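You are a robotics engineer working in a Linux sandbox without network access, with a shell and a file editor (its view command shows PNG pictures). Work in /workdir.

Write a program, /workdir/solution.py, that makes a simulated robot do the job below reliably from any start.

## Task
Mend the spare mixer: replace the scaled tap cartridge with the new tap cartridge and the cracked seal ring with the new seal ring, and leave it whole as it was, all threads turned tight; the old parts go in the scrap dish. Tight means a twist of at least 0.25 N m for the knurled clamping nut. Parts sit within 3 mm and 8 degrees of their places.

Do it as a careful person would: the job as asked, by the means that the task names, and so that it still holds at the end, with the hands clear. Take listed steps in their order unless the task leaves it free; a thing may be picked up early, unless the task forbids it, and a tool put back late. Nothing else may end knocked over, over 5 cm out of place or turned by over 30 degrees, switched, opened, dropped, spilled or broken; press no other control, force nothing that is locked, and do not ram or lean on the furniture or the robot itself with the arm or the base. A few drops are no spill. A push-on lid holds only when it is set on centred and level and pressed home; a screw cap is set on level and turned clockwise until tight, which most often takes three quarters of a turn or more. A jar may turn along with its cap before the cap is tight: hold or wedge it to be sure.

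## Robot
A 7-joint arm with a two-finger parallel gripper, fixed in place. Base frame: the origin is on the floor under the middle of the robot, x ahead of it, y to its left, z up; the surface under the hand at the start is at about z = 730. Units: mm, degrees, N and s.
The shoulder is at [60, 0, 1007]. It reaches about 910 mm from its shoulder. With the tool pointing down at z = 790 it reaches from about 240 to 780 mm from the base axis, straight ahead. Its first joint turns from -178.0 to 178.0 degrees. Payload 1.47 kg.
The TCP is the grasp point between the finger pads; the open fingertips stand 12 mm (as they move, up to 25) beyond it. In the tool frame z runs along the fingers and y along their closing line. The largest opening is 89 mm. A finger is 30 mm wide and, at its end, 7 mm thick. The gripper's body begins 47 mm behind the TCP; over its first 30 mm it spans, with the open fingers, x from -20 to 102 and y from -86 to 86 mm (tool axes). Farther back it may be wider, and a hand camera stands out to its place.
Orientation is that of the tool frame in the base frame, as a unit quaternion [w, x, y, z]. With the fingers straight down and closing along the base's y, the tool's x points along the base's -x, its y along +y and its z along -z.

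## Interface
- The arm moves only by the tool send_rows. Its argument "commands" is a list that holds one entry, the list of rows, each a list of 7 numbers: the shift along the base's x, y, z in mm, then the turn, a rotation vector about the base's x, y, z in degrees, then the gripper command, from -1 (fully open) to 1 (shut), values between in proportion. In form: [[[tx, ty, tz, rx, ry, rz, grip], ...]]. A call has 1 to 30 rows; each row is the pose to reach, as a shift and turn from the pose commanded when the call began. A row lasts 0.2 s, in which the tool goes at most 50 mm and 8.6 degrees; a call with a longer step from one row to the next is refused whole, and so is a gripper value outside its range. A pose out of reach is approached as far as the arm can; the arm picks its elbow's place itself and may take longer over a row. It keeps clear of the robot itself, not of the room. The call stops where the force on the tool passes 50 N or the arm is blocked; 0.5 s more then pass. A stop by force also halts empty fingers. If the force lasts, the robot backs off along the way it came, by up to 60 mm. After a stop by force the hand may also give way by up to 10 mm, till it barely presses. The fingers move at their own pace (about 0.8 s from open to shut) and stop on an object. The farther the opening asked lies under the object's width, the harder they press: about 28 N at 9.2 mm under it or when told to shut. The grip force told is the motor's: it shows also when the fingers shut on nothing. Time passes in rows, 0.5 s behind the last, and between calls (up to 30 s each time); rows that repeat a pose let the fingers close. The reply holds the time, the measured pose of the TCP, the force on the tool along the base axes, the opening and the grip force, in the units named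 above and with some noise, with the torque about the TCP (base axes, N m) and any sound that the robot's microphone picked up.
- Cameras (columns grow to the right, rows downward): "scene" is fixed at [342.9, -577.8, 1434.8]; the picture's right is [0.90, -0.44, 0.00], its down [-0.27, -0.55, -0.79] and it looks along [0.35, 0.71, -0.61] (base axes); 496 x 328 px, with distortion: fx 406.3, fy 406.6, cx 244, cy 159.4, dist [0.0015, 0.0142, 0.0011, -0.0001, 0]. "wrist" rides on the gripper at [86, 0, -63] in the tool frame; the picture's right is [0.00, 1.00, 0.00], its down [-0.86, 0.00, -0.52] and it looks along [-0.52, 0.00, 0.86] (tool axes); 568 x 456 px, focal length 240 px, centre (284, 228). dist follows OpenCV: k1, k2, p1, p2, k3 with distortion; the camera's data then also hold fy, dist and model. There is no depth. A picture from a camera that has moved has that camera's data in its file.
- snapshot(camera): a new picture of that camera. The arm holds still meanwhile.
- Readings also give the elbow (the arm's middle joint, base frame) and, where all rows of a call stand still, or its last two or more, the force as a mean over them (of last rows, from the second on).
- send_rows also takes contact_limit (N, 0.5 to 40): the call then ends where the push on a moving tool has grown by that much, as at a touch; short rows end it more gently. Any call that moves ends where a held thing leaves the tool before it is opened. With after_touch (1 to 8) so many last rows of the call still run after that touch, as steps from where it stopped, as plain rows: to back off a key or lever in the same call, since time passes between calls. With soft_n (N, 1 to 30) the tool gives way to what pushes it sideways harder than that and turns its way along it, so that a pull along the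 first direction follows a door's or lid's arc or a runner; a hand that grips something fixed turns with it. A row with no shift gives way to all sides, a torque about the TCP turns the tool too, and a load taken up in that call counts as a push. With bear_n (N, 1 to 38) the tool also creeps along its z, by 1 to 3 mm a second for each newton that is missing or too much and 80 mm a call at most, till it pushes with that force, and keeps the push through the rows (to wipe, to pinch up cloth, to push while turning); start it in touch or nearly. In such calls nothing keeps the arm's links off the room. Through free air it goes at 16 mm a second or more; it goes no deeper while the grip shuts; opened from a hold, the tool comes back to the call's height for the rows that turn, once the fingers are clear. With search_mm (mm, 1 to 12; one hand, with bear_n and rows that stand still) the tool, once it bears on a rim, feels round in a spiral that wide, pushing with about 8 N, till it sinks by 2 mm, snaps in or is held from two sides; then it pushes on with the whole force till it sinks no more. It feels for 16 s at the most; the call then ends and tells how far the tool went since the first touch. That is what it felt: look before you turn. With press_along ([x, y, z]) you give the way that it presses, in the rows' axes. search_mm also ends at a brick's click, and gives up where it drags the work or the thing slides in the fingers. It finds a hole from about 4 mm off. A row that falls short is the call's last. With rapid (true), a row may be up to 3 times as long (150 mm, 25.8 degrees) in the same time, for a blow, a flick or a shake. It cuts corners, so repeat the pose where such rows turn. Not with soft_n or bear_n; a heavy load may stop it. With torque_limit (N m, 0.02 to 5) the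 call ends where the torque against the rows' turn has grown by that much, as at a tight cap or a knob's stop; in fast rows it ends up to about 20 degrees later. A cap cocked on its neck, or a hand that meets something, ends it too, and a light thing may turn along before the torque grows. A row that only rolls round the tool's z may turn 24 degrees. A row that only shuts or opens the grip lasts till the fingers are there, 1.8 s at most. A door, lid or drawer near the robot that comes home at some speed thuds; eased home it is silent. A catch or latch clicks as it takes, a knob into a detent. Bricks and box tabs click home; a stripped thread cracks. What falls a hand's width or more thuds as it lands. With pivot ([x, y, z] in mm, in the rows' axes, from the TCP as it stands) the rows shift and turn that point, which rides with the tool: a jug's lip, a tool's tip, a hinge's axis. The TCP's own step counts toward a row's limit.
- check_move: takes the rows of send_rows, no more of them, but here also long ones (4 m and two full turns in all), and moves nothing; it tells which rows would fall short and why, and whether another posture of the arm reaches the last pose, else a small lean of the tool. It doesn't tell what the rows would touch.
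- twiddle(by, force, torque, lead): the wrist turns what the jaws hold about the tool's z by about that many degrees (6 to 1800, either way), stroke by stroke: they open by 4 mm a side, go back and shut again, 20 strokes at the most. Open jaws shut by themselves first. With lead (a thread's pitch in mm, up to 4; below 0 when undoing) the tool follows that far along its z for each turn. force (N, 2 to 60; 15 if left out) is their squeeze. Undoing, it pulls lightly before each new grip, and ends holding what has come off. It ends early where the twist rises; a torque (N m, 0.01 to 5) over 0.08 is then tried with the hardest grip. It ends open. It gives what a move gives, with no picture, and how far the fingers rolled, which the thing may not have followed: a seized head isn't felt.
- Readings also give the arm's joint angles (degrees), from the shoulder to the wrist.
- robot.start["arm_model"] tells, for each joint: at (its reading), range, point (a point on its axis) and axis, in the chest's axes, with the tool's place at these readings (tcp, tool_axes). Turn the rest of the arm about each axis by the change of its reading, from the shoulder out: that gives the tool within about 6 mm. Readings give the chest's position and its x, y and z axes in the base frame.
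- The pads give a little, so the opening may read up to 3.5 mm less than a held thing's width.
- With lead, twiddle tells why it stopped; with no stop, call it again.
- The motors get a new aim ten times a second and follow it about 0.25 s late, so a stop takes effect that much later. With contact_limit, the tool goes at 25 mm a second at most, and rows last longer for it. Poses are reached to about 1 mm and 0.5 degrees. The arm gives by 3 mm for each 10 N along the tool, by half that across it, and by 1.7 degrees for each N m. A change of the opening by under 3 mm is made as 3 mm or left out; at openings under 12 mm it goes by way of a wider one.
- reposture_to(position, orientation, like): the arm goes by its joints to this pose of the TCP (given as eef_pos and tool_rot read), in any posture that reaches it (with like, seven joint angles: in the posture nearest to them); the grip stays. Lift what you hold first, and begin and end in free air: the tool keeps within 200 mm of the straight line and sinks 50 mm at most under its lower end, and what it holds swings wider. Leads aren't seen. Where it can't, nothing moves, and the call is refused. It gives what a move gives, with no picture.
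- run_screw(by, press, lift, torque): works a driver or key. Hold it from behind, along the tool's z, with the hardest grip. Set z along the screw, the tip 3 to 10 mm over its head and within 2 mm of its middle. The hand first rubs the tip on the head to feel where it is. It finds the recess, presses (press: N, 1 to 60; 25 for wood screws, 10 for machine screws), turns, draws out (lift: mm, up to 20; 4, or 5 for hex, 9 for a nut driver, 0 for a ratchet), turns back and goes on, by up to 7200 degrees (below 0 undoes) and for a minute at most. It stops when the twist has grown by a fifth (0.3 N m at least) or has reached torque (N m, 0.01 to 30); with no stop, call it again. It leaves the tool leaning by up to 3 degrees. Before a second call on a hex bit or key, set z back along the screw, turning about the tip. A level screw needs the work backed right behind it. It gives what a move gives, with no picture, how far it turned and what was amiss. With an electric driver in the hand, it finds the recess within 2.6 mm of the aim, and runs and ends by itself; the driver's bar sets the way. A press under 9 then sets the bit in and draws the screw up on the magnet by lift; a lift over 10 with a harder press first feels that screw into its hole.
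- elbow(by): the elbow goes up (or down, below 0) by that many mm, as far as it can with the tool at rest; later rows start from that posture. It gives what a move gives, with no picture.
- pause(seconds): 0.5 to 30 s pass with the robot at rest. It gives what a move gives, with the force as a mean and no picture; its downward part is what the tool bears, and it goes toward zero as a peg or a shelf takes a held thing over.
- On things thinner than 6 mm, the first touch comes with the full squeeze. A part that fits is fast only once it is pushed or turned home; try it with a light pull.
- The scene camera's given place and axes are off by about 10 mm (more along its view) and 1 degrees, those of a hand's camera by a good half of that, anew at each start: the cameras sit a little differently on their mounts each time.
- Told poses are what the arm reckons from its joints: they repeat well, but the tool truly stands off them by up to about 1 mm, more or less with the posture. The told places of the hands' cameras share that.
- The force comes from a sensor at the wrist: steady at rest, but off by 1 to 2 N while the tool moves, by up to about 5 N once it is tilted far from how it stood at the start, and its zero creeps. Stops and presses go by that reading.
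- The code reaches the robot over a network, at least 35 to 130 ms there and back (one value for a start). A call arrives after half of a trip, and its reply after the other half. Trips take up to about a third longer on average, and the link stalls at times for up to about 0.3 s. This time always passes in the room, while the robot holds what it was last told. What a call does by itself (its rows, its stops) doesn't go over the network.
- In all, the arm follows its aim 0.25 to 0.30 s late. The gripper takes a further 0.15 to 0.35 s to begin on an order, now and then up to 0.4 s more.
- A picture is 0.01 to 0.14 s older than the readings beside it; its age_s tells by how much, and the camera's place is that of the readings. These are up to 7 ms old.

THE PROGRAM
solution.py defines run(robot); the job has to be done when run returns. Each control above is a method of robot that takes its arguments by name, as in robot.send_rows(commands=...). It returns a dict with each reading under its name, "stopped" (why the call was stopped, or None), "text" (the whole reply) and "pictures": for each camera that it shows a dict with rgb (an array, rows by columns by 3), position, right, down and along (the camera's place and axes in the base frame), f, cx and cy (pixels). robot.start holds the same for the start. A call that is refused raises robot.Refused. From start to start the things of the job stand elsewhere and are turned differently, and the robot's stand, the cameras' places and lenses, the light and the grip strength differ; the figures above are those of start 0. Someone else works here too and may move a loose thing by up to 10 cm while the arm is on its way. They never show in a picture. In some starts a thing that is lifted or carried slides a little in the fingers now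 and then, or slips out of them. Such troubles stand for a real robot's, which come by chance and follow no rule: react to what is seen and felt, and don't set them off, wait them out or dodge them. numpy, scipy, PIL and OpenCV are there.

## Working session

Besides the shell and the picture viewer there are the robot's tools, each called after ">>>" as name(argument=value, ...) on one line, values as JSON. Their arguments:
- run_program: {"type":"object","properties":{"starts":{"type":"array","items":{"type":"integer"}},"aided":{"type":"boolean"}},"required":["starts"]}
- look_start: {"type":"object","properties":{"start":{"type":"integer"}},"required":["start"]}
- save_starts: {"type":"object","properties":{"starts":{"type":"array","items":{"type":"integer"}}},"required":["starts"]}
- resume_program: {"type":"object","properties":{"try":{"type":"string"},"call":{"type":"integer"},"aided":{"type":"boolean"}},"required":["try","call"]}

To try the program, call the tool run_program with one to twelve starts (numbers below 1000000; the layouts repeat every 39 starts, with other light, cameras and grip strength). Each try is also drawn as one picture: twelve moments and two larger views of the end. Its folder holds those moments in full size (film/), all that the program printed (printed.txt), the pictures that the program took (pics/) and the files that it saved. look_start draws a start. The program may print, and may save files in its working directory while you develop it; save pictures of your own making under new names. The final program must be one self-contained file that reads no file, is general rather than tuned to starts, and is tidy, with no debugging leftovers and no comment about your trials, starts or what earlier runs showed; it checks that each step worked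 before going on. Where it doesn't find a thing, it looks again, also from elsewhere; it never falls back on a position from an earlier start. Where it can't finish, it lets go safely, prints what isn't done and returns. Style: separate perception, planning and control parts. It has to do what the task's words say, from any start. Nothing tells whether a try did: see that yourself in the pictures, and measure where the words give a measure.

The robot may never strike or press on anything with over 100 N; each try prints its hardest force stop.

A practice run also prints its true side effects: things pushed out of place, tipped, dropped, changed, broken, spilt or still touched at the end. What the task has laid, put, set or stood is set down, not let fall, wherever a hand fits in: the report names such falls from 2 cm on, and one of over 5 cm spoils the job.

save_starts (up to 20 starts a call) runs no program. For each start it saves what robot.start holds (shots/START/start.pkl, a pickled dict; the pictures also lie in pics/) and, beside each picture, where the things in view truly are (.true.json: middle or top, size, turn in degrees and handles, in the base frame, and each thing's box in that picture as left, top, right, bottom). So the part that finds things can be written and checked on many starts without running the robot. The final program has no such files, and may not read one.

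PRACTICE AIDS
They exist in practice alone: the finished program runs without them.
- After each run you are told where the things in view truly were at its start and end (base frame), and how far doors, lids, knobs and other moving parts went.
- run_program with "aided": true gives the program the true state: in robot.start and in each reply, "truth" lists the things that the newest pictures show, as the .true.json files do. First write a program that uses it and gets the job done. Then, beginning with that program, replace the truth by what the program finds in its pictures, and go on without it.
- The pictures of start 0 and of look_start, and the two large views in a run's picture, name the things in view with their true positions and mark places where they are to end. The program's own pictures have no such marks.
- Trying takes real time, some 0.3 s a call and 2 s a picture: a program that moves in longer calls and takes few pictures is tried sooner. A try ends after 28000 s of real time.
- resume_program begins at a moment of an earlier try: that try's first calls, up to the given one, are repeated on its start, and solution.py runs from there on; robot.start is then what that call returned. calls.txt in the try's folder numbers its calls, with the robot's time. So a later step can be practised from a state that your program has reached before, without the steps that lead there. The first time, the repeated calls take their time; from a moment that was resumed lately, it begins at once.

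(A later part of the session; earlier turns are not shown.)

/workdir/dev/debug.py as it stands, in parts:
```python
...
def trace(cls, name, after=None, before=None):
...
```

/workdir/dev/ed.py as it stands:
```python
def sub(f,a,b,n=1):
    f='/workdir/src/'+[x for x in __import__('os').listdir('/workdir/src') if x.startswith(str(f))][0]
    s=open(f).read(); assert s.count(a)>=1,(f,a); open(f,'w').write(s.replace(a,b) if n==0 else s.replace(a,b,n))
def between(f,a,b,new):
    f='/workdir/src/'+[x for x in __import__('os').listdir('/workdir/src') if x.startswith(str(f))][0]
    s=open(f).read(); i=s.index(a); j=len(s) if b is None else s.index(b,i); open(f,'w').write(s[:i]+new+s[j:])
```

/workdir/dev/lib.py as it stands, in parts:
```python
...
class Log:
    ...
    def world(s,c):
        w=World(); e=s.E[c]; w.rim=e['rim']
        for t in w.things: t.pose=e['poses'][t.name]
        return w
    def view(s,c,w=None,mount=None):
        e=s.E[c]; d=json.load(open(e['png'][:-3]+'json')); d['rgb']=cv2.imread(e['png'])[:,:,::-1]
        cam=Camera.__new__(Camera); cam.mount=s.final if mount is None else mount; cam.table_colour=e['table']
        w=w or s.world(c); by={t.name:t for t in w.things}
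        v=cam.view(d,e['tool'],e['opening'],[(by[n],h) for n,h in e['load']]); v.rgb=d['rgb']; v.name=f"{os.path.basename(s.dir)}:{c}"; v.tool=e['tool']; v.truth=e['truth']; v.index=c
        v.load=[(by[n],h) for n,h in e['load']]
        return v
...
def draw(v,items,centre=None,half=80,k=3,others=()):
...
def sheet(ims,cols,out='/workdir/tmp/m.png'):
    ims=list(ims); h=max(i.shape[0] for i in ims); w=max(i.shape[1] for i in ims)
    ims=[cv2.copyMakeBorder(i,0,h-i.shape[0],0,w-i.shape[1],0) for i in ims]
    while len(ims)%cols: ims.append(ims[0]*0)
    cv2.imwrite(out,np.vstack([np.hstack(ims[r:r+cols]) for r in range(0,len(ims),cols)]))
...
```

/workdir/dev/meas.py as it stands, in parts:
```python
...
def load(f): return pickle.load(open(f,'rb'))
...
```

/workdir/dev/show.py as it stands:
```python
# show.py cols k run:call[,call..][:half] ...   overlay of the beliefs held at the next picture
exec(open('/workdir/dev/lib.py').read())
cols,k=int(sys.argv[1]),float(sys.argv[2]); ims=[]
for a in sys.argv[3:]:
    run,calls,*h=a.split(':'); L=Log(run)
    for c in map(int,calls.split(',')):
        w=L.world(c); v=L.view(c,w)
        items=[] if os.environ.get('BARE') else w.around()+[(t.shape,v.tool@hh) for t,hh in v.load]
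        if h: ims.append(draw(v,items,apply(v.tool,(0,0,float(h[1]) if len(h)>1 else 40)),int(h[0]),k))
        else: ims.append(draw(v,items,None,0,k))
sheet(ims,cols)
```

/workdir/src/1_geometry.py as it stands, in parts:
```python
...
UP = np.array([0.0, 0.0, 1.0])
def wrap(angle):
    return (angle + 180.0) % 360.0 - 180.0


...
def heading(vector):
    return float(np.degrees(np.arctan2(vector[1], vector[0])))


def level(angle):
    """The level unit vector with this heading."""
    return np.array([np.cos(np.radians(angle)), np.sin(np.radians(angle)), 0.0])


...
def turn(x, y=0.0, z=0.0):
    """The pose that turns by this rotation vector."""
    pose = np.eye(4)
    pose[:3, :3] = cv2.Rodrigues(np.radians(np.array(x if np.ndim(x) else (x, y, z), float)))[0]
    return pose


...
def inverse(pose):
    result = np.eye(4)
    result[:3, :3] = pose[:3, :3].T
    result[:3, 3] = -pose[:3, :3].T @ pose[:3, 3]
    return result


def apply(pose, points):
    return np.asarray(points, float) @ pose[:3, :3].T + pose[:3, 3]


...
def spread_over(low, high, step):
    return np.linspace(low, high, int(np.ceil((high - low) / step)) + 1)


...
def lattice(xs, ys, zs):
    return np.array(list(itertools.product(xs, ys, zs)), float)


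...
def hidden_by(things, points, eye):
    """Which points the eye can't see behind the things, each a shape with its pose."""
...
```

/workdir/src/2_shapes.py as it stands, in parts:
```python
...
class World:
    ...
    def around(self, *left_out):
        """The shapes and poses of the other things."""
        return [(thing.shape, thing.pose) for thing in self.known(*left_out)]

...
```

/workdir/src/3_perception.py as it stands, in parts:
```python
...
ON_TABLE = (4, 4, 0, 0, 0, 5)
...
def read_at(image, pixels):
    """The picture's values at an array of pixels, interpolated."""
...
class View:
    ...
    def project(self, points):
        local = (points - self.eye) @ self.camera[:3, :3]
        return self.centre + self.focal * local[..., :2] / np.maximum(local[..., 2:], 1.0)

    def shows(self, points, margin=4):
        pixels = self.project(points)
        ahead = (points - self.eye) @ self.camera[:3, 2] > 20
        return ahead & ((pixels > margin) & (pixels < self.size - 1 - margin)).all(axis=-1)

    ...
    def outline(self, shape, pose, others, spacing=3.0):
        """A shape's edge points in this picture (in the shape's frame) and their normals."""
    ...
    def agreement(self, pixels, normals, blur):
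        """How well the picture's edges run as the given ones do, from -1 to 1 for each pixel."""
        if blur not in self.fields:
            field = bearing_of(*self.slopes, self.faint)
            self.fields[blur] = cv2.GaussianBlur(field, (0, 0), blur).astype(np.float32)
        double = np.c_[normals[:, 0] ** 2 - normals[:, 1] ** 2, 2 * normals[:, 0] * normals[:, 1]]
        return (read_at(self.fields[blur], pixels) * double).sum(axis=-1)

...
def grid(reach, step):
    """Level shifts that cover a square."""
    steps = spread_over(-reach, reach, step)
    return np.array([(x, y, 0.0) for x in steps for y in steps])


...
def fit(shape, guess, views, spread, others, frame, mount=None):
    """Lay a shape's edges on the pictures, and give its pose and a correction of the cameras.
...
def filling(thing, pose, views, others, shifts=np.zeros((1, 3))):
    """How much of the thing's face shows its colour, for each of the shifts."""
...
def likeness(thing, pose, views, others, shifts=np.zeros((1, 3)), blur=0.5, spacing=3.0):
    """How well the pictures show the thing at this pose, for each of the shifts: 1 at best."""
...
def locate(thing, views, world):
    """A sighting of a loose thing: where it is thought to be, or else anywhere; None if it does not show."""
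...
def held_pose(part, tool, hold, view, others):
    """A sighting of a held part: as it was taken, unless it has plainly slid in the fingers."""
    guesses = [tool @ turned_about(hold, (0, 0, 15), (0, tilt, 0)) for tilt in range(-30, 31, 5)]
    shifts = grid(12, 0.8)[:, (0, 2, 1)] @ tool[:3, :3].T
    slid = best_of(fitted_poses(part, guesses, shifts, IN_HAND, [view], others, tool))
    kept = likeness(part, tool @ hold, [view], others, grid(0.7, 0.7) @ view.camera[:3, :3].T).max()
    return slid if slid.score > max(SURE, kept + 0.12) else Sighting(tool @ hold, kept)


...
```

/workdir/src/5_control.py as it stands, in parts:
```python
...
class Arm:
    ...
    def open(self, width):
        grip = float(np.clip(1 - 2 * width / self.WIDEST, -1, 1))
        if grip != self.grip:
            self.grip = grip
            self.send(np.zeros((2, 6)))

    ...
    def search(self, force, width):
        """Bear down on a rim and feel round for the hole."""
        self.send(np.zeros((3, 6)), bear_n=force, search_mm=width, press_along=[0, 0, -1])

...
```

View /workdir/tmp/m.png

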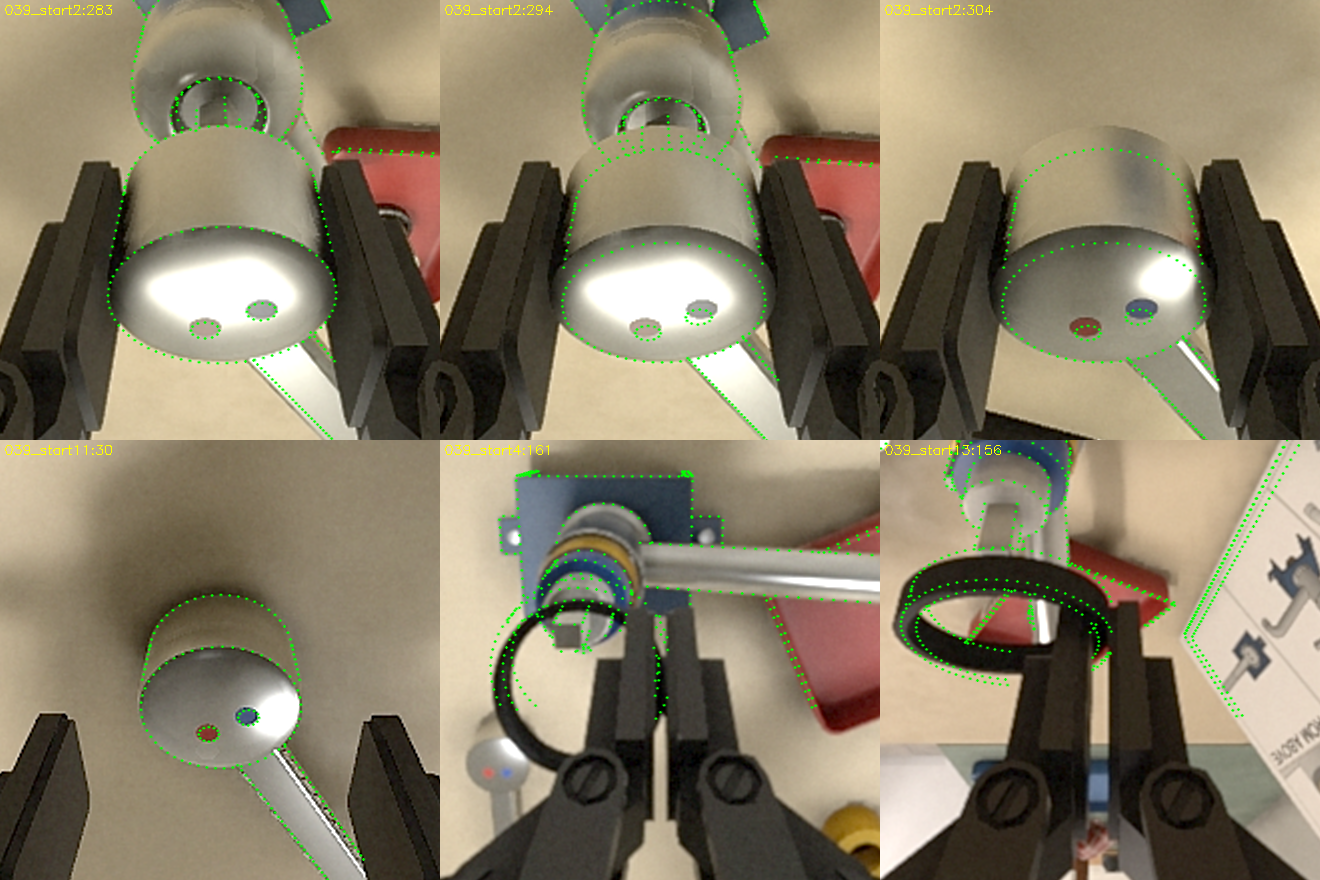

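```bash
cd /workdir && cat > /tmp/t3.py <<'E'
exec(open('/workdir/dev/lib.py').read())
L=Log('039_start2'); ims=[]
for c in (283,318):
    w=L.world(c); v=L.view(c,w); part,hold=v.load[0]; o=w.around()
    for name,pose in (('kept',v.tool@hold),('slid',held_pose(part,v.tool,hold,v,o).pose)):
        print(c,name,(inverse(v.tool)@pose-hold)[:3,3],likeness(part,pose,[v],o),filling(part,pose,[v],o),likeness(part,pose,[v],o,grid(0.7,0.7)@v.camera[:3,:3].T).max())
        P,N=v.outline(part.shape,pose,o); px=v.project(apply(pose,P)); a=v.agreement(px,N,0.5)
        im=draw(v,[],apply(v.tool,(0,0,10)),110,3); x0=np.round(v.project(apply(v.tool,(0,0,10))))-110
        for u,s in zip(px,a): cv2.circle(im,tuple(np.round((u-x0)*3).astype(int)),3,(0,int(255*max(s,0)),int(255*max(-s,0)) ),-1)
        ims.append(im)
sheet(ims[:3],3)
E
python3 /tmp/t3.py; grep -h "hold SLID" runs/03[5-9]*/trace.txt | sed -E 's/ +/ /g' | cut -c1-170
```

```text
283 kept [ 0. -0. -0.] [0.3] [0.99] 0.29557815284145855
283 slid [-11.51   0.49   5.85] [0.42] [0.5] 0.416461521608692
318 kept [ 0. -0.  0.] [0.28] [0.99] 0.3825846641766922
318 slid [ 0. -0.  0.] [0.28] [0.99] 0.3825846641766922
 86 hold SLID [-0.5 -0. 2.2] 0.41 [614.9 -66.8 819.8] yaw 120 tilt 2 | err [-0.1 0.2 -1.2] truth yaw 61 tilt 0
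 75 hold SLID [-0.2 0.1 6.2] 0.43 [464.4 233.2 815.2] yaw -150 tilt 1 | err [-0.6 0.2 -0.8] truth yaw 52 tilt 1
 177 hold SLID [4.3 0. 4.6] 0.41 [664.3 157.9 892.9] yaw -92 tilt 6 | err [ 0.3 -0.1 -2.1] truth yaw -93 tilt 0
 388 hold SLID [-11.5 -0.7 6.6] 0.40 [709.7 60.1 909.7] yaw -88 tilt 4 | err [-7.3 -8.9 -7.3] truth yaw -86 tilt 3 BADEST
 409 hold SLID [12.6 0.5 -4.9] 0.46 [574.5 90.1 824.1] yaw -121 tilt 5 | err [-2.5 2.1 0.1] truth yaw -118 tilt 5 BADEST
 147 hold SLID [ 2.8 -0.2 3. ] 0.47 [642.4 309.4 841.7] yaw 30 tilt 0 | err [ 0.4 0.4 -2.3] truth yaw 29 tilt 0
 307 hold SLID [-0.8 -0.2 3. ] 0.45 [614.3 108. 914.6] yaw -165 tilt 2 | err [-0.7 0. -0.4] truth yaw 37 tilt 0
 341 hold SLID [ 0.4 -0.2 11.9] 0.46 [614.7 108.1 905.6] yaw -164 tilt 0 | err [-0.3 0.1 -0.4] truth yaw 38 tilt 0
 353 hold SLID [-1.9 -0. -1. ] 0.48 [614.2 108. 918.2] yaw -164 tilt 7 | err [ 0.2 1. -0.8] truth yaw 38 tilt 4
 364 hold SLID [-2.8 0.1 -1.6] 0.52 [663.8 257.1 821.9] yaw -150 tilt 10 | err [ 0.8 0.1 -0.1] truth yaw 52 tilt 7
 378 hold SLID [ 0. -0.2 3.3] 0.45 [614.7 108.2 913.8] yaw -165 tilt 1 | err [-0.3 0.2 -0.2] truth yaw 37 tilt 0
 397 hold SLID [-1.1 -0. 7.3] 0.49 [664.4 257.8 813.7] yaw -150 tilt 2 | err [-0.6 0.8 -0.3] truth yaw 52 tilt 0
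 195 hold SLID [-2.9 0.2 -0.3] 0.48 [614.7 7.1 917.3] yaw -180 tilt 12 | err [ 0.7 -0.9 -0.7] truth yaw 45 tilt 10
 231 hold SLID [-2.3 0.2 0.3] 0.47 [613.7 7.5 916.8] yaw 180 tilt 7 | err [-0.3 -0.5 -1.2] truth yaw 60 tilt 5
 243 hold SLID [-0.8 0. -0.9] 0.49 [664.9 182.3 821.7] yaw -150 tilt 5 | err [ 0.9 -0.7 -0.3] truth yaw 92 tilt 4
 268 hold SLID [-2. 0.2 0.5] 0.48 [613.5 6.9 917.5] yaw 179 tilt 6 | err [-0.5 -0.1 -1.5] truth yaw 77 tilt 4
 279 hold SLID [-1.3 0.1 -2.2] 0.51 [666. 183.4 822.6] yaw -150 tilt 17 | err [1. 0.4 0.6] truth yaw 107 tilt 16
 335 hold SLID [-3.4 0.2 -1. ] 0.48 [614.6 7.1 917.5] yaw -180 tilt 19 | err [ 0.6 -0.9 0.5] truth yaw 110 tilt 17
 412 hold SLID [-2.2 0.2 0.2] 0.46 [664.4 182.1 821. ] yaw -150 tilt 7 | err [-0.6 0.1 -1. ] truth yaw -157 tilt 5
 206 hold SLID [ 0. -0.6 -1.6] 0.40 [ 364.2 -350.5 814.9] yaw 34 tilt 2 | err [-0.8 0.5 -0.1] truth yaw -81 tilt 3
 171 hold SLID [-1.2 0.1 4.5] 0.42 [663.6 107.3 913.1] yaw -165 tilt 1 | err [-0.4 0.3 -0.9] truth yaw 127 tilt 0
 181 hold SLID [-1.2 0. -1. ] 0.43 [664.6 107.3 917.7] yaw -165 tilt 7 | err [-0.4 0.3 -0.3] truth yaw 128 tilt 6
 250 hold SLID [-4.3 0.2 -1.2] 0.44 [664.5 108.6 917.1] yaw -164 tilt 22 | err [-0.5 0.6 0.1] truth yaw 104 tilt 20
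 284 hold SLID [-3.2 0.1 0.5] 0.41 [662.3 107.3 917.2] yaw -166 tilt 8 | err [-0.7 0.3 -0.8] truth yaw 175 tilt 6
 295 hold SLID [-0.7 0.1 -1.2] 0.52 [514.8 132.8 822.1] yaw -120 tilt 5 | err [-0.2 0.8 0.1] truth yaw -141 tilt 3
 327 hold SLID [-1.6 0.1 0.8] 0.46 [514.3 132.5 820.3] yaw -151 tilt 3 | err [-0.7 0.5 -0.7] truth yaw -127 tilt 2
 350 hold SLID [-3.6 0.1 -0.8] 0.41 [663.7 107.7 917.4] yaw -165 tilt 16 | err [-0.3 0.7 -0.6] truth yaw -120 tilt 15
 384 hold SLID [-1.8 0.2 0.2] 0.42 [663.4 108. 917.1] yaw -165 tilt 4 | err [-0.6 1. -0.9] truth yaw -48 tilt 2
 395 hold SLID [-2. -0. -1.6] 0.43 [513.8 133.5 822.8] yaw -150 tilt 13 | err [-0.2 0.5 -0.2] truth yaw -37 tilt 11
 96 hold SLID [-1.7 0.3 -7.1] 0.37 [437.9 306.9 828.5] yaw -150 tilt 0 | err [-1.1 -1.1 -0.5] truth yaw 142 tilt 1
 210 hold SLID [ 1.1 -0.3 -1.3] 0.33 [621.5 108.2 910.7] yaw -89 tilt 5 | err [-0.5 -0.8 -0.3] truth yaw 93 tilt 5
 159 hold SLID [-0. -0.2 -2.8] 0.38 [390.7 57.6 816.5] yaw 180 tilt 0 | err [ 0.7 -0.4 0.5] truth yaw -122 tilt 1
 187 hold SLID [ 1.9 -0.2 0.2] 0.42 [390.9 57.9 813.4] yaw 177 tilt 3 | err [-0.1 -0.1 -0.6] truth yaw -132 tilt 4
 271 hold SLID [ 1.1 -0.2 -2.7] 0.38 [390.9 56.9 815.8] yaw -177 tilt 2 | err [ 0.9 -1.1 0.8] truth yaw -138 tilt 4
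 23 hold SLID [0. 0.4 0.4] 0.44 [480.5 -36.4 822.3] yaw -151 tilt 0 | err [-1.5 0.6 0.3] truth yaw -150 tilt 0
 82 hold SLID [ 0.2 -0.1 7.3] 0.46 [414.8 233.5 814.1] yaw -150 tilt 1 | err [-0.2 -0.5 -1.9] truth yaw 53 tilt 1
 147 hold SLID [2.4 0.1 2.4] 0.46 [643. 309. 842.6] yaw 31 tilt 0 | err [-0. 0. -1.4] truth yaw 30 tilt 0
 159 hold SLID [ 0.7 -0.1 -3. ] 0.38 [ 650.5 -204.5 818.5] yaw 144 tilt 2 | err [ 0.5 -1.5 0.5] truth yaw -151 tilt 1
 80 hold SLID [0.3 0.2 1.7] 0.51 [640.5 282.4 819.6] yaw -150 tilt 1 | err [-0.5 -0.6 -1.4] truth yaw 54 tilt 0
 156 hold SLID [ 2.6 -0.3 -2.7] 0.39 [621.4 61.4 911.3] yaw -90 tilt 6 | err [0.4 1.4 1.3] truth yaw -22 tilt 7
 259 hold SLID [-0.2 -0.1 0.5] 0.48 [615.6 19.1 917.6] yaw -89 tilt 0 | err [ 0.6 0.1 -0.4] truth yaw -89 tilt 0
 82 hold SLID [-0.4 0.2 5.7] 0.47 [489.2 105.6 816. ] yaw -180 tilt 1 | err [-0.8 -1.4 -1. ] truth yaw 23 tilt 1
 193 hold SLID [ 1.3 -0.3 -0.7] 0.40 [622.1 58. 910.2] yaw -89 tilt 4 | err [0.1 0. 0.2] truth yaw 27 tilt 4
 283 hold SLID [-11.5 0.5 5.8] 0.42 [609.7 8.1 912.5] yaw -91 tilt 0 | err [ -5.3 -10.9 -5.5] truth yaw -90 tilt 0 BADEST
 161 hold SLID [-5.8 -0.1 -3.3] 0.46 [710. 50.9 911.1] yaw -180 tilt 17 | err [ 1. -0.1 3.1] truth yaw 68 tilt 14 BADEST
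```

View /workdir/tmp/m.png

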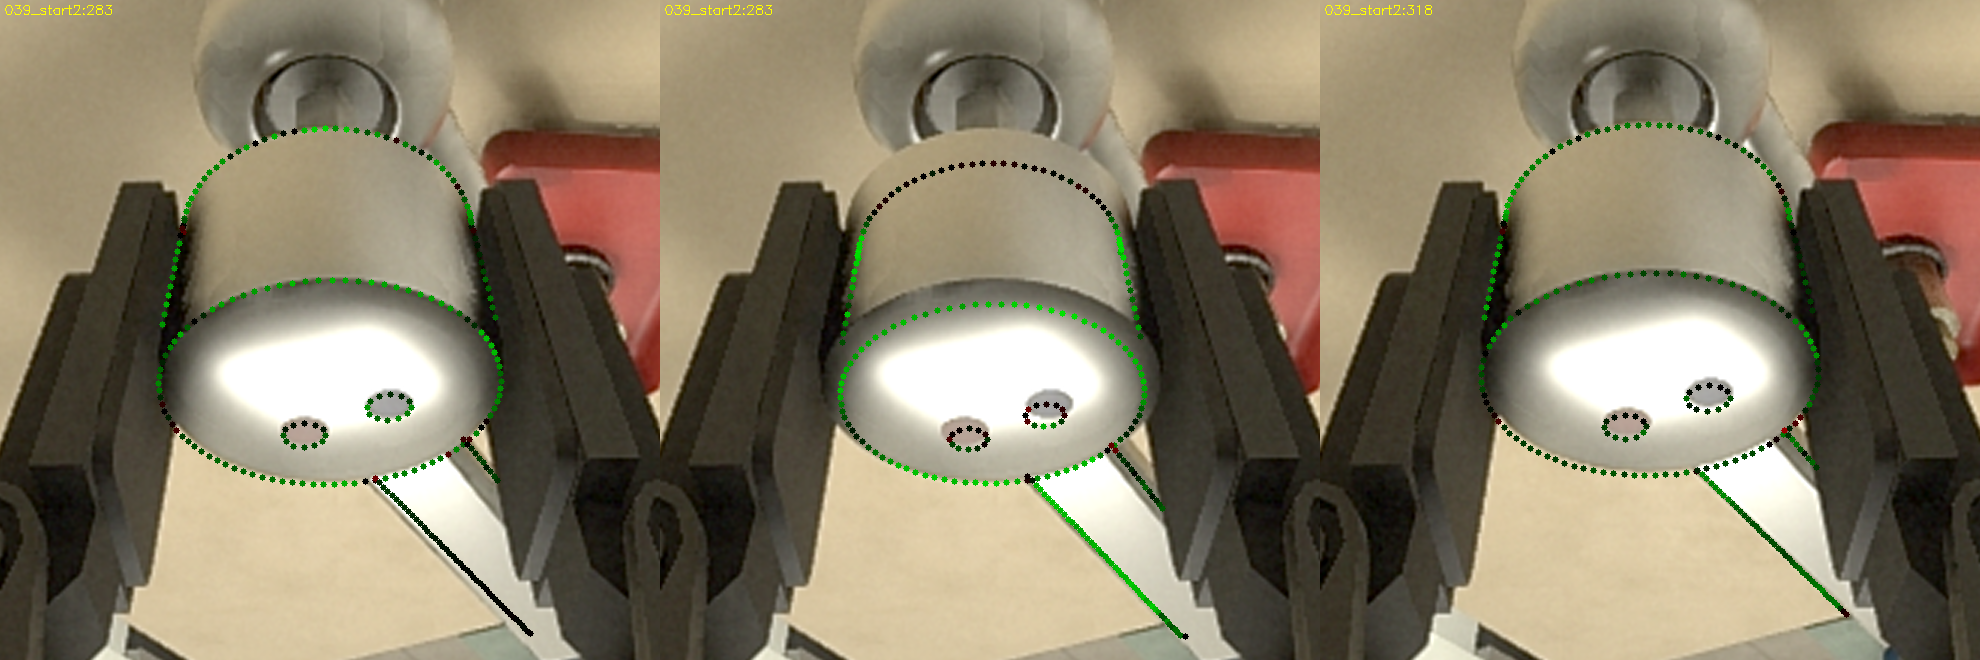

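```bash
cd /workdir && cat > /tmp/e2.py <<'E'
exec(open('/workdir/dev/ed.py').read())
sub(3,'''    shifts = grid(12, 0.8)[:, (0, 2, 1)] @ tool[:3, :3].T
''','''    shifts = lattice(spread_over(-5, 5, 0.8), (0,), spread_over(-8, 13, 0.8)) @ tool[:3, :3].T
''')
E
python3 /tmp/e2.py; for d in runs/03[89]_*; do echo == $d; sed -E 's/ +/ /g' $d/trace.txt | awk '/insert new/{f=1} /fit_ring/{f=0} f' | grep -E " rib \[|hold |lowered|keyed|held w|torque|locate" | tail -n +1 | cut -c1-150 | grep -B2 -A9 "held w" | tail -12 | grep -vE "^ [0-9]+ rib" ; done | cut -c1-150 | head -120; grep -h turned runs/03[89]*/trace.txt | tr -s ' \n' ' '
```

```text
== runs/038_start1
 358 locate new cartridge [358] 0.46 [714.5 236.8 764. ] yaw -176 tilt 0 | err [ 0.5 -2.2 -0. ] truth yaw -175 tilt 0 0.3s
 361 held w 34.7 [715.5 235.8 783.5] lean 0 j7 60/61
 364 hold kept 0.38 [613.9 7. 898.3] yaw -90 tilt 0 | err [ 0.9 -0. 0.3] truth yaw -89 tilt 0
 366 lowered True [ 0.7 0.3 -0. ]
== runs/038_start14
 139 locate new cartridge [139] 0.44 [579.5 96.3 764. ] yaw -60 tilt 0 | err [ 0.5 0.3 -0. ] truth yaw -59 tilt 0 0.3s
 142 held w 34.8 [579.9 96.7 783.6] lean 0 j7 -0/-4
 145 hold kept 0.31 [663.3 57.6 897.5] yaw -90 tilt 0 | err [ 0.3 -0.4 -0.5] truth yaw -90 tilt 0
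 147 lowered True [ 0.5 0.1 -0.1]
== runs/038_start20
 160 locate new cartridge [160] 0.40 [641. 307.9 764. ] yaw 45 tilt 0 | err [ 0. 0.9 -0. ] truth yaw 29 tilt 0 0.2s
 162 locate new cartridge [162] 0.39/0.39/0.26 [641.1 307.3 764. ] yaw 31 tilt 0 | err [ 0.1 0.3 -0. ] truth yaw 29 tilt 0 1.8s
 164 locate new cartridge [164] 0.49 [641.5 307.2 764. ] yaw 29 tilt 0 | err [ 0.5 0.2 -0. ] truth yaw 29 tilt 0 0.2s
--
 185 locate new cartridge [185] 0.38/0.37/0.17 [641. 307.4 764. ] yaw 35 tilt 0 | err [ 0. 0.4 -0. ] truth yaw 29 tilt 0 2.0s
 188 held w 34.8 [640.4 307.9 783.6] lean 0 j7 -37/-52
 191 hold kept 0.33 [614.3 108. 898.3] yaw -90 tilt 0 | err [-0.7 -0. -0.7] truth yaw -96 tilt 0
 192 lowered True [ 0.5 -0.2 7. ]
 196 keyed [ 0.6 -0.3 0. ]
== runs/038_start3
 147 locate new cartridge [147] 0.43 [673.3 -96.8 764. ] yaw 35 tilt 0 | err [ 0.3 0.2 -0. ] truth yaw 35 tilt 0 0.2s
 150 held w 34.7 [672.8 -96.3 783.7] lean 0 j7 2/1
 153 hold kept 0.37 [613.8 7. 898.1] yaw -90 tilt 0 | err [-0.2 0. 0.1] truth yaw -90 tilt 0
 155 lowered True [ 0.3 0. -0. ]
== runs/038_start5
 152 locate new cartridge [152] 0.41 [742.9 159.1 764. ] yaw -41 tilt 0 | err [ 0.9 1.1 -0. ] truth yaw -40 tilt 0 0.2s
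 154 held w 34.6 [743.5 160.5 783.5] lean 0 j7 -33/-36
 157 hold kept 0.33 [714.3 58.7 897.9] yaw -90 tilt 0 | err [ 1.3 0.7 -0.1] truth yaw -89 tilt 0
 159 lowered True [0.9 0.5 0.1]
== runs/038_start7
 131 locate new cartridge [131] 0.36/0.36/0.09 [516. 390.8 764. ] yaw -8 tilt 0 | err [-0. 0.8 -0. ] truth yaw -7 tilt 0 1.5s
 133 held w 34.9 [515.8 391.8 783.5] lean 0 j7 12/4
 136 hold kept 0.32 [663.4 108.2 897.8] yaw -90 tilt 0 | err [ 0.4 0.2 -0.2] truth yaw -89 tilt 0
 138 lowered True [ 0.2 -0.1 -0.3]
== runs/038_start8
 140 locate new cartridge [140] 0.39/0.39/0.08 [746. 311.5 764. ] yaw -20 tilt 0 | err [-0. -0.5 -0. ] truth yaw -19 tilt 0 1.7s
 143 held w 34.8 [742.6 310.7 768.7] lean 15 j7 9/-0
 146 hold kept 0.26 [664.2 256.6 843.8] yaw -30 tilt 0 | err [ 0.2 -0.4 -0.2] truth yaw -28 tilt 0
 152 locate new cartridge [152] 0.45 [664.3 257.2 764. ] yaw -25 tilt 0 | err [ 0.3 -0.8 -0. ] truth yaw -28 tilt 0 0.2s
 154 locate new cartridge [154] 0.41 [664.3 257.6 764. ] yaw -42 tilt 0 | err [ 0.3 -0.4 -0. ] truth yaw -28 tilt 0 0.2s
 156 locate new cartridge [156] 0.50 [663.8 256.6 764. ] yaw -29 tilt 0 | err [-0.2 -1.4 -0. ] truth yaw -28 tilt 0 0.2s
 158 locate new cartridge [158] 0.37/0.37/0.29 [664.4 257.2 764. ] yaw -29 tilt 0 | err [ 0.4 -0.8 -0. ] truth yaw -28 tilt 0 2.2s
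 160 held w 34.8 [665.2 258. 783.5] lean 0 j7 15/7
 163 hold kept 0.30 [613.5 107.8 897.9] yaw -90 tilt 0 | err [-0.5 -0.2 -0.1] truth yaw -90 tilt 0
 165 lowered True [0. 0.2 0.1]
== runs/038_start9
 155 locate new cartridge [155] 0.48 [772.4 412.3 764. ] yaw -4 tilt 0 | err [ 0.4 0.3 -0. ] truth yaw -4 tilt 0 0.2s
 158 held w 34.6 [766.5 408.5 767.8] lean 30 j7 -15/-21
 161 hold kept 0.45 [488.7 32.6 844.1] yaw -90 tilt 0 | err [ 0.7 -0.4 0.1] truth yaw -94 tilt 0
 167 locate new cartridge [167] 0.52 [489.3 33.6 764. ] yaw -94 tilt 0 | err [ 0.3 -0.4 -0. ] truth yaw -94 tilt 0 0.3s
 169 locate new cartridge [169] 0.51 [489.7 32.9 764. ] yaw -93 tilt 0 | err [ 0.7 -1.1 -0. ] truth yaw -94 tilt 0 0.3s
 172 locate new cartridge [172] 0.42 [488.7 33.8 764. ] yaw -94 tilt 0 | err [-0.3 -0.2 -0. ] truth yaw -94 tilt 0 0.3s
 174 locate new cartridge [174] 0.44 [489.5 33.9 764. ] yaw -87 tilt 0 | err [ 0.5 -0.1 -0. ] truth yaw -94 tilt 0 0.3s
 177 held w 34.6 [490.4 34.6 783.3] lean 0 j7 -26/-15
 180 hold kept 0.37 [663.6 158.1 898.5] yaw -90 tilt 0 | err [ 0.6 0.1 -0.5] truth yaw -97 tilt 0
 181 lowered True [0.5 0.4 7.3]
 185 keyed [1.1 0.1 0.6]
== runs/039_start0
 150 locate new cartridge [150] 0.47 [673.2 259.6 764. ] yaw 100 tilt 0 | err [-0.8 1.6 -0. ] truth yaw 98 tilt 0 0.3s
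 153 held w 34.8 [672.1 259.4 784.2] lean 0 j7 -103/-117
 157 hold kept 0.35 [663.4 58. 898.8] yaw -90 tilt 0 | err [ 0.4 -0. -0.2] truth yaw -86 tilt 0
 158 lowered True [ 0.1 -0.2 7.9]
 160 * send_rows {'torque_limit': 0.2} [664.7 57.2 878.5] F [ 1.6 -1. 0.9] w 34.8 j7 58 stopped in row 15: the torque grew by the amount asked
 162 keyed [ 0.3 -0.9 0.2]
== runs/039_start1
 194 locate new cartridge [194] 0.46 [714.6 237. 764. ] yaw -178 tilt 0 | err [ 0.6 -2. -0. ] truth yaw -175 tilt 0 0.3s
 196 held w 34.7 [714.5 235.5 783.5] lean 0 j7 61/64
 199 hold kept 0.34 [613.5 6.9 898. ] yaw -90 tilt 0 | err [ 0.5 -0.1 -0. ] truth yaw -86 tilt 0
 200 lowered True [0.5 0. 7.7]
 202 * send_rows {'torque_limit': 0.2} [615.4 6.8 878.3] F [ 0.9 0.8 -0.4] w 34.7 j7 -36 stopped in row 15: the torque grew by the amount asked
 204 keyed [ 0.8 -0.1 0.2]
== runs/039_start11
 139 locate new cartridge [139] 0.49 [647.6 204.8 764. ] yaw 151 tilt 0 | err [ 0.6 -1.2 -0. ] truth yaw 153 tilt 0 0.3s
 141 held w 34.8 [647.1 203.9 783.7] lean 0 j7 92/94
 144 hold kept 0.33 [613.9 56.2 897.6] yaw -90 tilt 0 | err [-0.1 -0.8 -0.4] truth yaw -87 tilt 0
 145 lowered True [0.4 0.2 7.4]
 147 * send_rows {'torque_limit': 0.2} [615.5 56.7 878.6] F [-0.2 0.3 0.5] w 34.8 j7 -29 stopped in row 14: the torque grew by the amount asked
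 149 keyed [ 0.1 0.2 -0.1]
== runs/039_start12
 140 locate new cartridge [140] 0.48 [504.1 97. 764. ] yaw -50 tilt 0 | err [ 1.1 0. -0. ] truth yaw -45 tilt 0 0.3s
 142 held w 34.8 [505. 98.5 783.4] lean 0 j7 1/-3
 145 hold kept 0.36 [614. 56.8 898.2] yaw -90 tilt 0 | err [ 1. -1.2 0.2] truth yaw -90 tilt 0
 147 lowered True [ 0.7 -0.1 0. ]
== runs/039_start13
 137 locate new cartridge [137] 0.41 [522.2 267.5 764. ] yaw 12 tilt 0 | err [-0.8 -0.5 -0. ] truth yaw 6 tilt 0 0.3s
 139 held w 34.8 [521.3 268.6 783.3] lean 0 j7 -2/-20
 142 hold kept 0.37 [613.8 58.3 898.4] yaw -89 tilt 0 | err [-1.2 1.3 -0.6] truth yaw -89 tilt 0
 144 lowered True [-0.1 0.3 -0. ]
== runs/039_start15
 141 locate new cartridge [141] 0.43 [615.7 130.6 764. ] yaw -11 tilt 0 | err [ 0.7 -1.4 -0. ] truth yaw -10 tilt 0 0.2s
 143 held w 34.9 [615.2 131.7 783.7] lean 0 j7 -14/-21
 146 hold kept 0.36 [713.8 55.5 898.3] yaw -90 tilt 0 | err [ 0.8 -1.5 0.3] truth yaw -90 tilt 0
 148 lowered True [ 0.7 -0.3 -0.1]
== runs/039_start2
 148 locate new cartridge [148] 0.48 [727.4 218.8 764. ] yaw 97 tilt 0 | err [ 1.4 -0.2 -0. ] truth yaw -176 tilt 0 0.3s
 151 held w 34.8 [725.9 217.4 783.8] lean 0 j7 -109/-120
 155 hold kept 0.31 [613.6 57.3 898.5] yaw -90 tilt 0 | err [-0.4 0.3 -0.5] truth yaw 0 tilt 0
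 156 lowered True [ 0.3 -0.5 7.6]
 175 * send_rows {'torque_limit': 0.2} [615.7 57.4 884.5] F [ 0.3 -0.2 2.4] w 34.8 j7 94 stopped in row 15: the torque grew by the amount asked
 180 * send_rows {'torque_limit': 0.2} [615.4 58.2 881.4] F [-0.7 1.2 1.7] w 34.8 j7 51 stopped in row 10: the torque grew by the amount asked
 182 keyed [0.5 0.3 2.3]
== runs/039_start4
 143 locate new cartridge [143] 0.43 [519.6 18.5 764. ] yaw 2 tilt 0 | err [-0.4 0.5 -0. ] truth yaw 2 tilt 0 0.2s
 145 held w 34.8 [520.2 19.5 783.4] lean 0 j7 -36/-45
 148 hold kept 0.35 [714.3 57.7 897.4] yaw -90 tilt 0 | err [ 0.3 0.7 -0.6] truth yaw -90 tilt 0
 150 lowered True [ 0. 0.3 -0.4]
 441 turned 1106 239 turned 1101 272 turned 1099 230 turned 1108 233 turned 1100 213 turned 1100 237 turned 1100 261 turned 1100 236 turned 1102 276 turned 1102 221 turned 1098 223 turned 1102 232 turned 1099 223 turned 1103 256 turned 1100 225 turned 1101 
```

```bash
cd /workdir && sed -E 's/ +/ /g' runs/039_start2/trace.txt | cut -c1-210 | awk '($1>=133 && $1<=151)'; grep -h -E " rib -?[0-9]|  rib \[" runs/03[89]_*/trace.txt | sed -E 's/ +/ /g' | awk '{ if ($3 ~ /^\[/) {print line " => " $7 " truth " $(NF-2); line=""} else line=line " " $3 "@" $5}' | head -40; BARE=1 python3 dev/show.py 4 3 039_start2:137,139,141,143,146:55:75
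```

```text
 133 locate scaled cartridge [131, 133] 0.35/0.14/0.17 [ 621.6 -191.7 768. ] yaw 178 tilt 0 | err [-0.4 -0.7 -0. ] truth yaw 179 tilt 0 6.7s
 133 ring on cracked ring [131, 133] 0.49 dir 0 exp -99 z -1 [ 621.7 -191.5 737. ] yaw -170 tilt 0 | err [ 0.7 -0.5 -1. ] truth yaw 177 tilt 0
 133 insert new cartridge
 133 find_rib new cartridge
 135 locate new cartridge [135] 0.49 [726.9 217.3 764. ] yaw 4 tilt 0 | err [ 0.9 -1.7 -0. ] truth yaw -176 tilt 0 0.2s
 135 rib 0.59 at -176
 138 locate new cartridge [138] 0.42 [727.6 217. 764. ] yaw 44 tilt 0 | err [ 1.6 -2. -0. ] truth yaw -176 tilt 0 0.2s
 138 rib 0.08 at 44
 140 locate new cartridge [140] 0.42 [727.2 217.2 764. ] yaw 6 tilt 0 | err [ 1.2 -1.8 -0. ] truth yaw -176 tilt 0 0.3s
 140 rib 0.08 at 96
 142 locate new cartridge [142] 0.41 [726.3 216.9 764. ] yaw -26 tilt 0 | err [ 0.3 -2.1 -0. ] truth yaw -176 tilt 0 0.3s
 142 rib 0.01 at -26
 144 locate new cartridge [144] 0.49 [727.2 216.7 764. ] yaw 4 tilt 0 | err [ 1.2 -2.3 -0. ] truth yaw -176 tilt 0 0.3s
 144 rib 0.06 at 4
 144 rib [728. 217.9 764. ] yaw 94 tilt 0 | err [ 2. -1.1 -0. ] truth yaw -176 tilt 0
 144 take new cartridge
 144 transfer w 34.7 lean 0 roll -120 0.1s
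 148 locate new cartridge [148] 0.48 [727.4 218.8 764. ] yaw 97 tilt 0 | err [ 1.4 -0.2 -0. ] truth yaw -176 tilt 0 0.3s
 148 grasp new cartridge
 151 held w 34.8 [725.9 217.4 783.8] lean 0 j7 -109/-120
 0.20@1 -0.01@91 0.59@179 0.62@177 => yaw truth -175
 0.05@-151 0.20@-12 0.32@78 0.08@126 0.69@-59 => yaw truth -59
 0.12@-83 0.65@7 => yaw truth 7
 0.01@119 0.64@29 => yaw truth 29
 0.01@-149 0.77@29 => yaw truth 29
 -0.09@-162 0.83@29 => yaw truth 29
 -0.09@-162 0.78@29 => yaw truth 29
 -0.06@-162 0.75@29 => yaw truth 29
 0.77@29 => yaw truth 29
 0.20@-149 0.55@35 -0.07@124 0.06@-51 => yaw truth 35
 -0.02@137 0.60@-40 => yaw truth -40
 0.86@-7 => yaw truth -7
 1.05@-19 => yaw truth -19
 -0.12@138 0.83@-29 => yaw truth -28
 -0.10@-93 0.56@-4 0.60@-4 0.27@-94 => yaw truth -4
 0.15@-3 0.12@87 0.01@176 => yaw truth -94
 -0.11@-171 0.03@-29 0.07@61 0.02@-179 0.13@43 0.52@94 => yaw truth 98
 -0.04@100 0.04@1 0.60@-179 => yaw truth -175
 0.07@18 0.05@66 0.10@-55 0.04@62 0.73@150 => yaw truth 153
 -0.02@136 0.83@-45 => yaw truth -45
 -0.04@179 0.83@6 => yaw truth 6
 -0.05@164 0.89@-11 => yaw truth -10
 0.59@-176 0.08@44 0.08@96 0.01@-26 0.06@4 => yaw truth -176
 -0.06@180 0.85@2 => yaw truth 2Traceback (most recent call last):
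  File "/workdir/dev/show.py", line 7, in <module>
    w=L.world(c); v=L.view(c,w)
  File "<string>", line 13, in world
KeyError: 137
```

```bash
cd /workdir && cat > /tmp/t4.py <<'E'
exec(open('/workdir/dev/lib.py').read())
import re
def rib_contrast(pose, view, others):
    rib = heading(-pose[:3, 1])
    points = np.array([pose[:3, 3] + radius * level(rib + aside) + UP * z
                       for aside, radius in ((-20, 17.3), (0, 19.0), (20, 17.3)) for z in (29, 32, 35, 37)])
    if (abs(wrap(rib - heading(view.eye - pose[:3, 3]))) > 55 or not view.shows(points).all()
            or hidden_by([*view.hand, *others], points, view.eye).any()):
        return np.nan
    one, middle, other = read_at(view.blueness, view.project(points)).reshape(3, -1).mean(axis=1)
    return min(one, other) - middle
for d in sorted(glob.glob('/workdir/runs/03[5789]_*')):
    T=open(d+'/trace.txt').read().split('\n'); groups=[]; cur=None
    for l in T:
        if 'find_rib' in l: cur=[]
        elif cur is not None and 'locate new cartridge' in l: cur.append(int(l.split()[0]))
        elif cur is not None and re.search(r' rib \[',l): groups.append(cur); cur=None
    L=Log(os.path.basename(d))
    for g in groups[:2]:
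        if not all(c in L.E for c in g): continue
        w=L.world(g[-1]); c=w.new_cartridge; o=os.path.basename(d); others=w.around(c)
        tr=L.E[g[-1]]['truth'].get('new tap cartridge')
        if not tr: continue
        for n in range(1,len(g)+1):
            views=[L.view(k,w) for k in g[:n]]
            seen=locate(c,views,w)
            if seen is None: o+=' none'; continue
            poses=[seen.pose@turn(0,0,y) for y in range(0,360,4)]
            con=np.fmax.reduce([[rib_contrast(p,v,others) for p in poses] for v in views])
            lik=np.array([likeness(c,p,views,others)[0] for p in poses])
            k=(np.nan_to_num(con,nan=0.25)+2*lik).argmax()
            p,_=fit(c.shape,poses[k],views,ON_TABLE,others,poses[k])
            o+=f" | c{np.nanmax(con) if not np.isnan(con).all() else -1:.2f} u{np.isnan(con).mean()*360:.0f} stem {wrap(4*(heading(seen.pose[:3,0])-tr['yaw']))/4:.0f} raw {wrap(heading(poses[k][:3,0])-tr['yaw']):.0f} fit {wrap(heading(p[:3,0])-tr['yaw']):.0f}"
        print(o,flush=True)
E
python3 /tmp/t4.py
```

```text
035_start0 | c0.12 u248 stem -2 raw 0 fit -1 | c0.15 u144 stem -0 raw -2 fit -1 | c0.81 u88 stem -0 raw 2 fit 0
035_start5 | c0.09 u252 stem -1 raw -1 fit -1 | c0.65 u144 stem -0 raw -0 fit -0
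035_start6 | c0.63 u248 stem 7 raw 1 fit -0
035_start7 | c0.17 u248 stem -3 raw -3 fit -3 | c0.87 u144 stem -0 raw -0 fit -1
035_start8 | c0.21 u252 stem -1 raw -1 fit -1 | c1.14 u176 stem -1 raw -1 fit -1
035_start8 | c0.14 u252 stem -10 raw -10 fit -9 | c0.83 u144 stem -0 raw -0 fit -0
035_start9 | c0.54 u252 stem -0 raw -52 fit -58 | c0.56 u252 stem -0 raw -52 fit -59 | c0.56 u252 stem 0 raw -52 fit -58
035_start9 | c0.28 u252 stem 1 raw -1 fit -0 | c0.73 u220 stem 2 raw 0 fit -0
037_start10 | c0.82 u248 stem 1 raw 1 fit 1
037_start10 | c0.14 u252 stem -9 raw -9 fit -9 | c0.85 u144 stem 0 raw 0 fit 0
037_start20 | c0.19 u252 stem 1 raw -3 fit -1 | c0.66 u200 stem 0 raw 0 fit -0
037_start20 | c0.20 u248 stem -0 raw -0 fit -1 | c0.64 u176 stem -0 raw -0 fit -0
037_start3 | c0.25 u252 stem 0 raw -96 fit -94 | c0.60 u140 stem 0 raw 0 fit 0 | c0.59 u116 stem 1 raw 1 fit 0 | c0.60 u28 stem 1 raw 1 fit 1
037_start5 | c0.16 u252 stem -1 raw -1 fit -1 | c0.28 u140 stem 0 raw 0 fit 0 | c0.28 u140 stem -0 raw -0 fit -0
037_start5 | c0.13 u248 stem -3 raw -3 fit -2 | c0.24 u176 stem -3 raw -3 fit -1 | c0.29 u140 stem -1 raw -89 fit -89 | c0.30 u140 stem -2 raw -2 fit -1
037_start6 | c0.21 u248 stem -4 raw -4 fit -1 | c0.29 u144 stem -6 raw -2 fit -2 | c0.40 u124 stem 4 raw -0 fit -1 | c0.41 u52 stem 6 raw -4 fit -1 | c0.42 u24 stem 6 raw -4 fit -2
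037_start6 | c0.36 u252 stem -2 raw -2 fit -1 | c0.36 u140 stem -1 raw -1 fit -0 | c0.35 u124 stem -1 raw -1 fit -1 | c0.35 u108 stem -1 raw -1 fit -1 | c0.53 u100 stem -1 raw -1 fit -0
037_start7 | c0.87 u252 stem -0 raw -0 fit -0
037_start8 | c1.02 u248 stem 0 raw 0 fit 0
037_start8 | c0.13 u248 stem -1 raw -1 fit -1 | c0.81 u136 stem -1 raw -1 fit -1
038_start1 | c0.20 u248 stem -1 raw 3 fit 1 | c0.67 u144 stem -3 raw -3 fit -2 | c0.65 u136 stem -4 raw -0 fit -2
038_start14 | c0.18 u248 stem -1 raw -1 fit -1 | c0.27 u140 stem -3 raw -3 fit -3 | c0.22 u128 stem -2 raw -2 fit -1 | c0.77 u52 stem -1 raw -1 fit -1
038_start20 | c0.23 u248 stem -0 raw -168 fit -173 | c0.68 u220 stem 0 raw 0 fit 0
038_start20 | c0.17 u252 stem -1 raw -1 fit -1 | c0.65 u176 stem -0 raw -0 fit -0
038_start3 | c0.26 u248 stem -1 raw -1 fit -2 | c0.56 u144 stem -1 raw -1 fit -1 | c0.53 u104 stem -1 raw -1 fit -1 | c0.54 u28 stem -0 raw -0 fit -0
038_start5 | c0.09 u252 stem -2 raw -2 fit -2 | c0.62 u144 stem -0 raw -0 fit -0
038_start7 | c0.86 u252 stem -0 raw -0 fit -0
038_start8 | c1.05 u252 stem 0 raw 0 fit 0
038_start8 | c0.09 u252 stem -13 raw -13 fit -13 | c0.86 u144 stem -1 raw -1 fit -0
038_start9 | c-0.02 u252 stem 1 raw 1 fit 2 | c0.59 u164 stem 0 raw 0 fit -0 | c0.61 u164 stem 0 raw 0 fit -0 | c0.67 u148 stem 0 raw 0 fit 0
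038_start9 | c0.15 u248 stem 0 raw 0 fit 1 | c0.28 u140 stem 1 raw 1 fit 1
039_start0 | c0.22 u252 stem 1 raw -89 fit -90 | c0.24 u140 stem -4 raw -0 fit -1 | c0.25 u108 stem -3 raw 177 fit 180 | c0.26 u96 stem -2 raw -6 fit -1 | c0.58 u72 stem -13 raw -1 fit -1
039_start1 | c0.25 u248 stem 5 raw 93 fit 94 | c0.26 u160 stem 5 raw 1 fit 1 | c0.62 u88 stem -3 raw 1 fit -1
039_start11 | c0.13 u252 stem -1 raw -1 fit 0 | c0.21 u220 stem -1 raw -1 fit 0 | c0.22 u148 stem -3 raw -3 fit 0 | c0.23 u144 stem -1 raw -1 fit 0 | c0.71 u88 stem -2 raw -2 fit 0
039_start12 | c0.18 u248 stem 1 raw 1 fit 1 | c0.84 u140 stem -1 raw -1 fit -1
039_start13 | c0.16 u252 stem -6 raw -6 fit -6 | c0.79 u140 stem -0 raw -0 fit -0
039_start15 | c0.18 u248 stem -0 raw -0 fit -2 | c0.85 u140 stem -1 raw -1 fit -1
039_start2 | c0.58 u248 stem -1 raw -1 fit -0 | c0.60 u140 stem 1 raw -1 fit -0 | c0.59 u96 stem 1 raw -1 fit -0 | c0.60 u80 stem 3 raw 1 fit -0 | c0.60 u72 stem 2 raw 0 fit -0
039_start4 | c0.11 u252 stem -3 raw -3 fit -3 | c0.84 u136 stem 0 raw 0 fit 0
```

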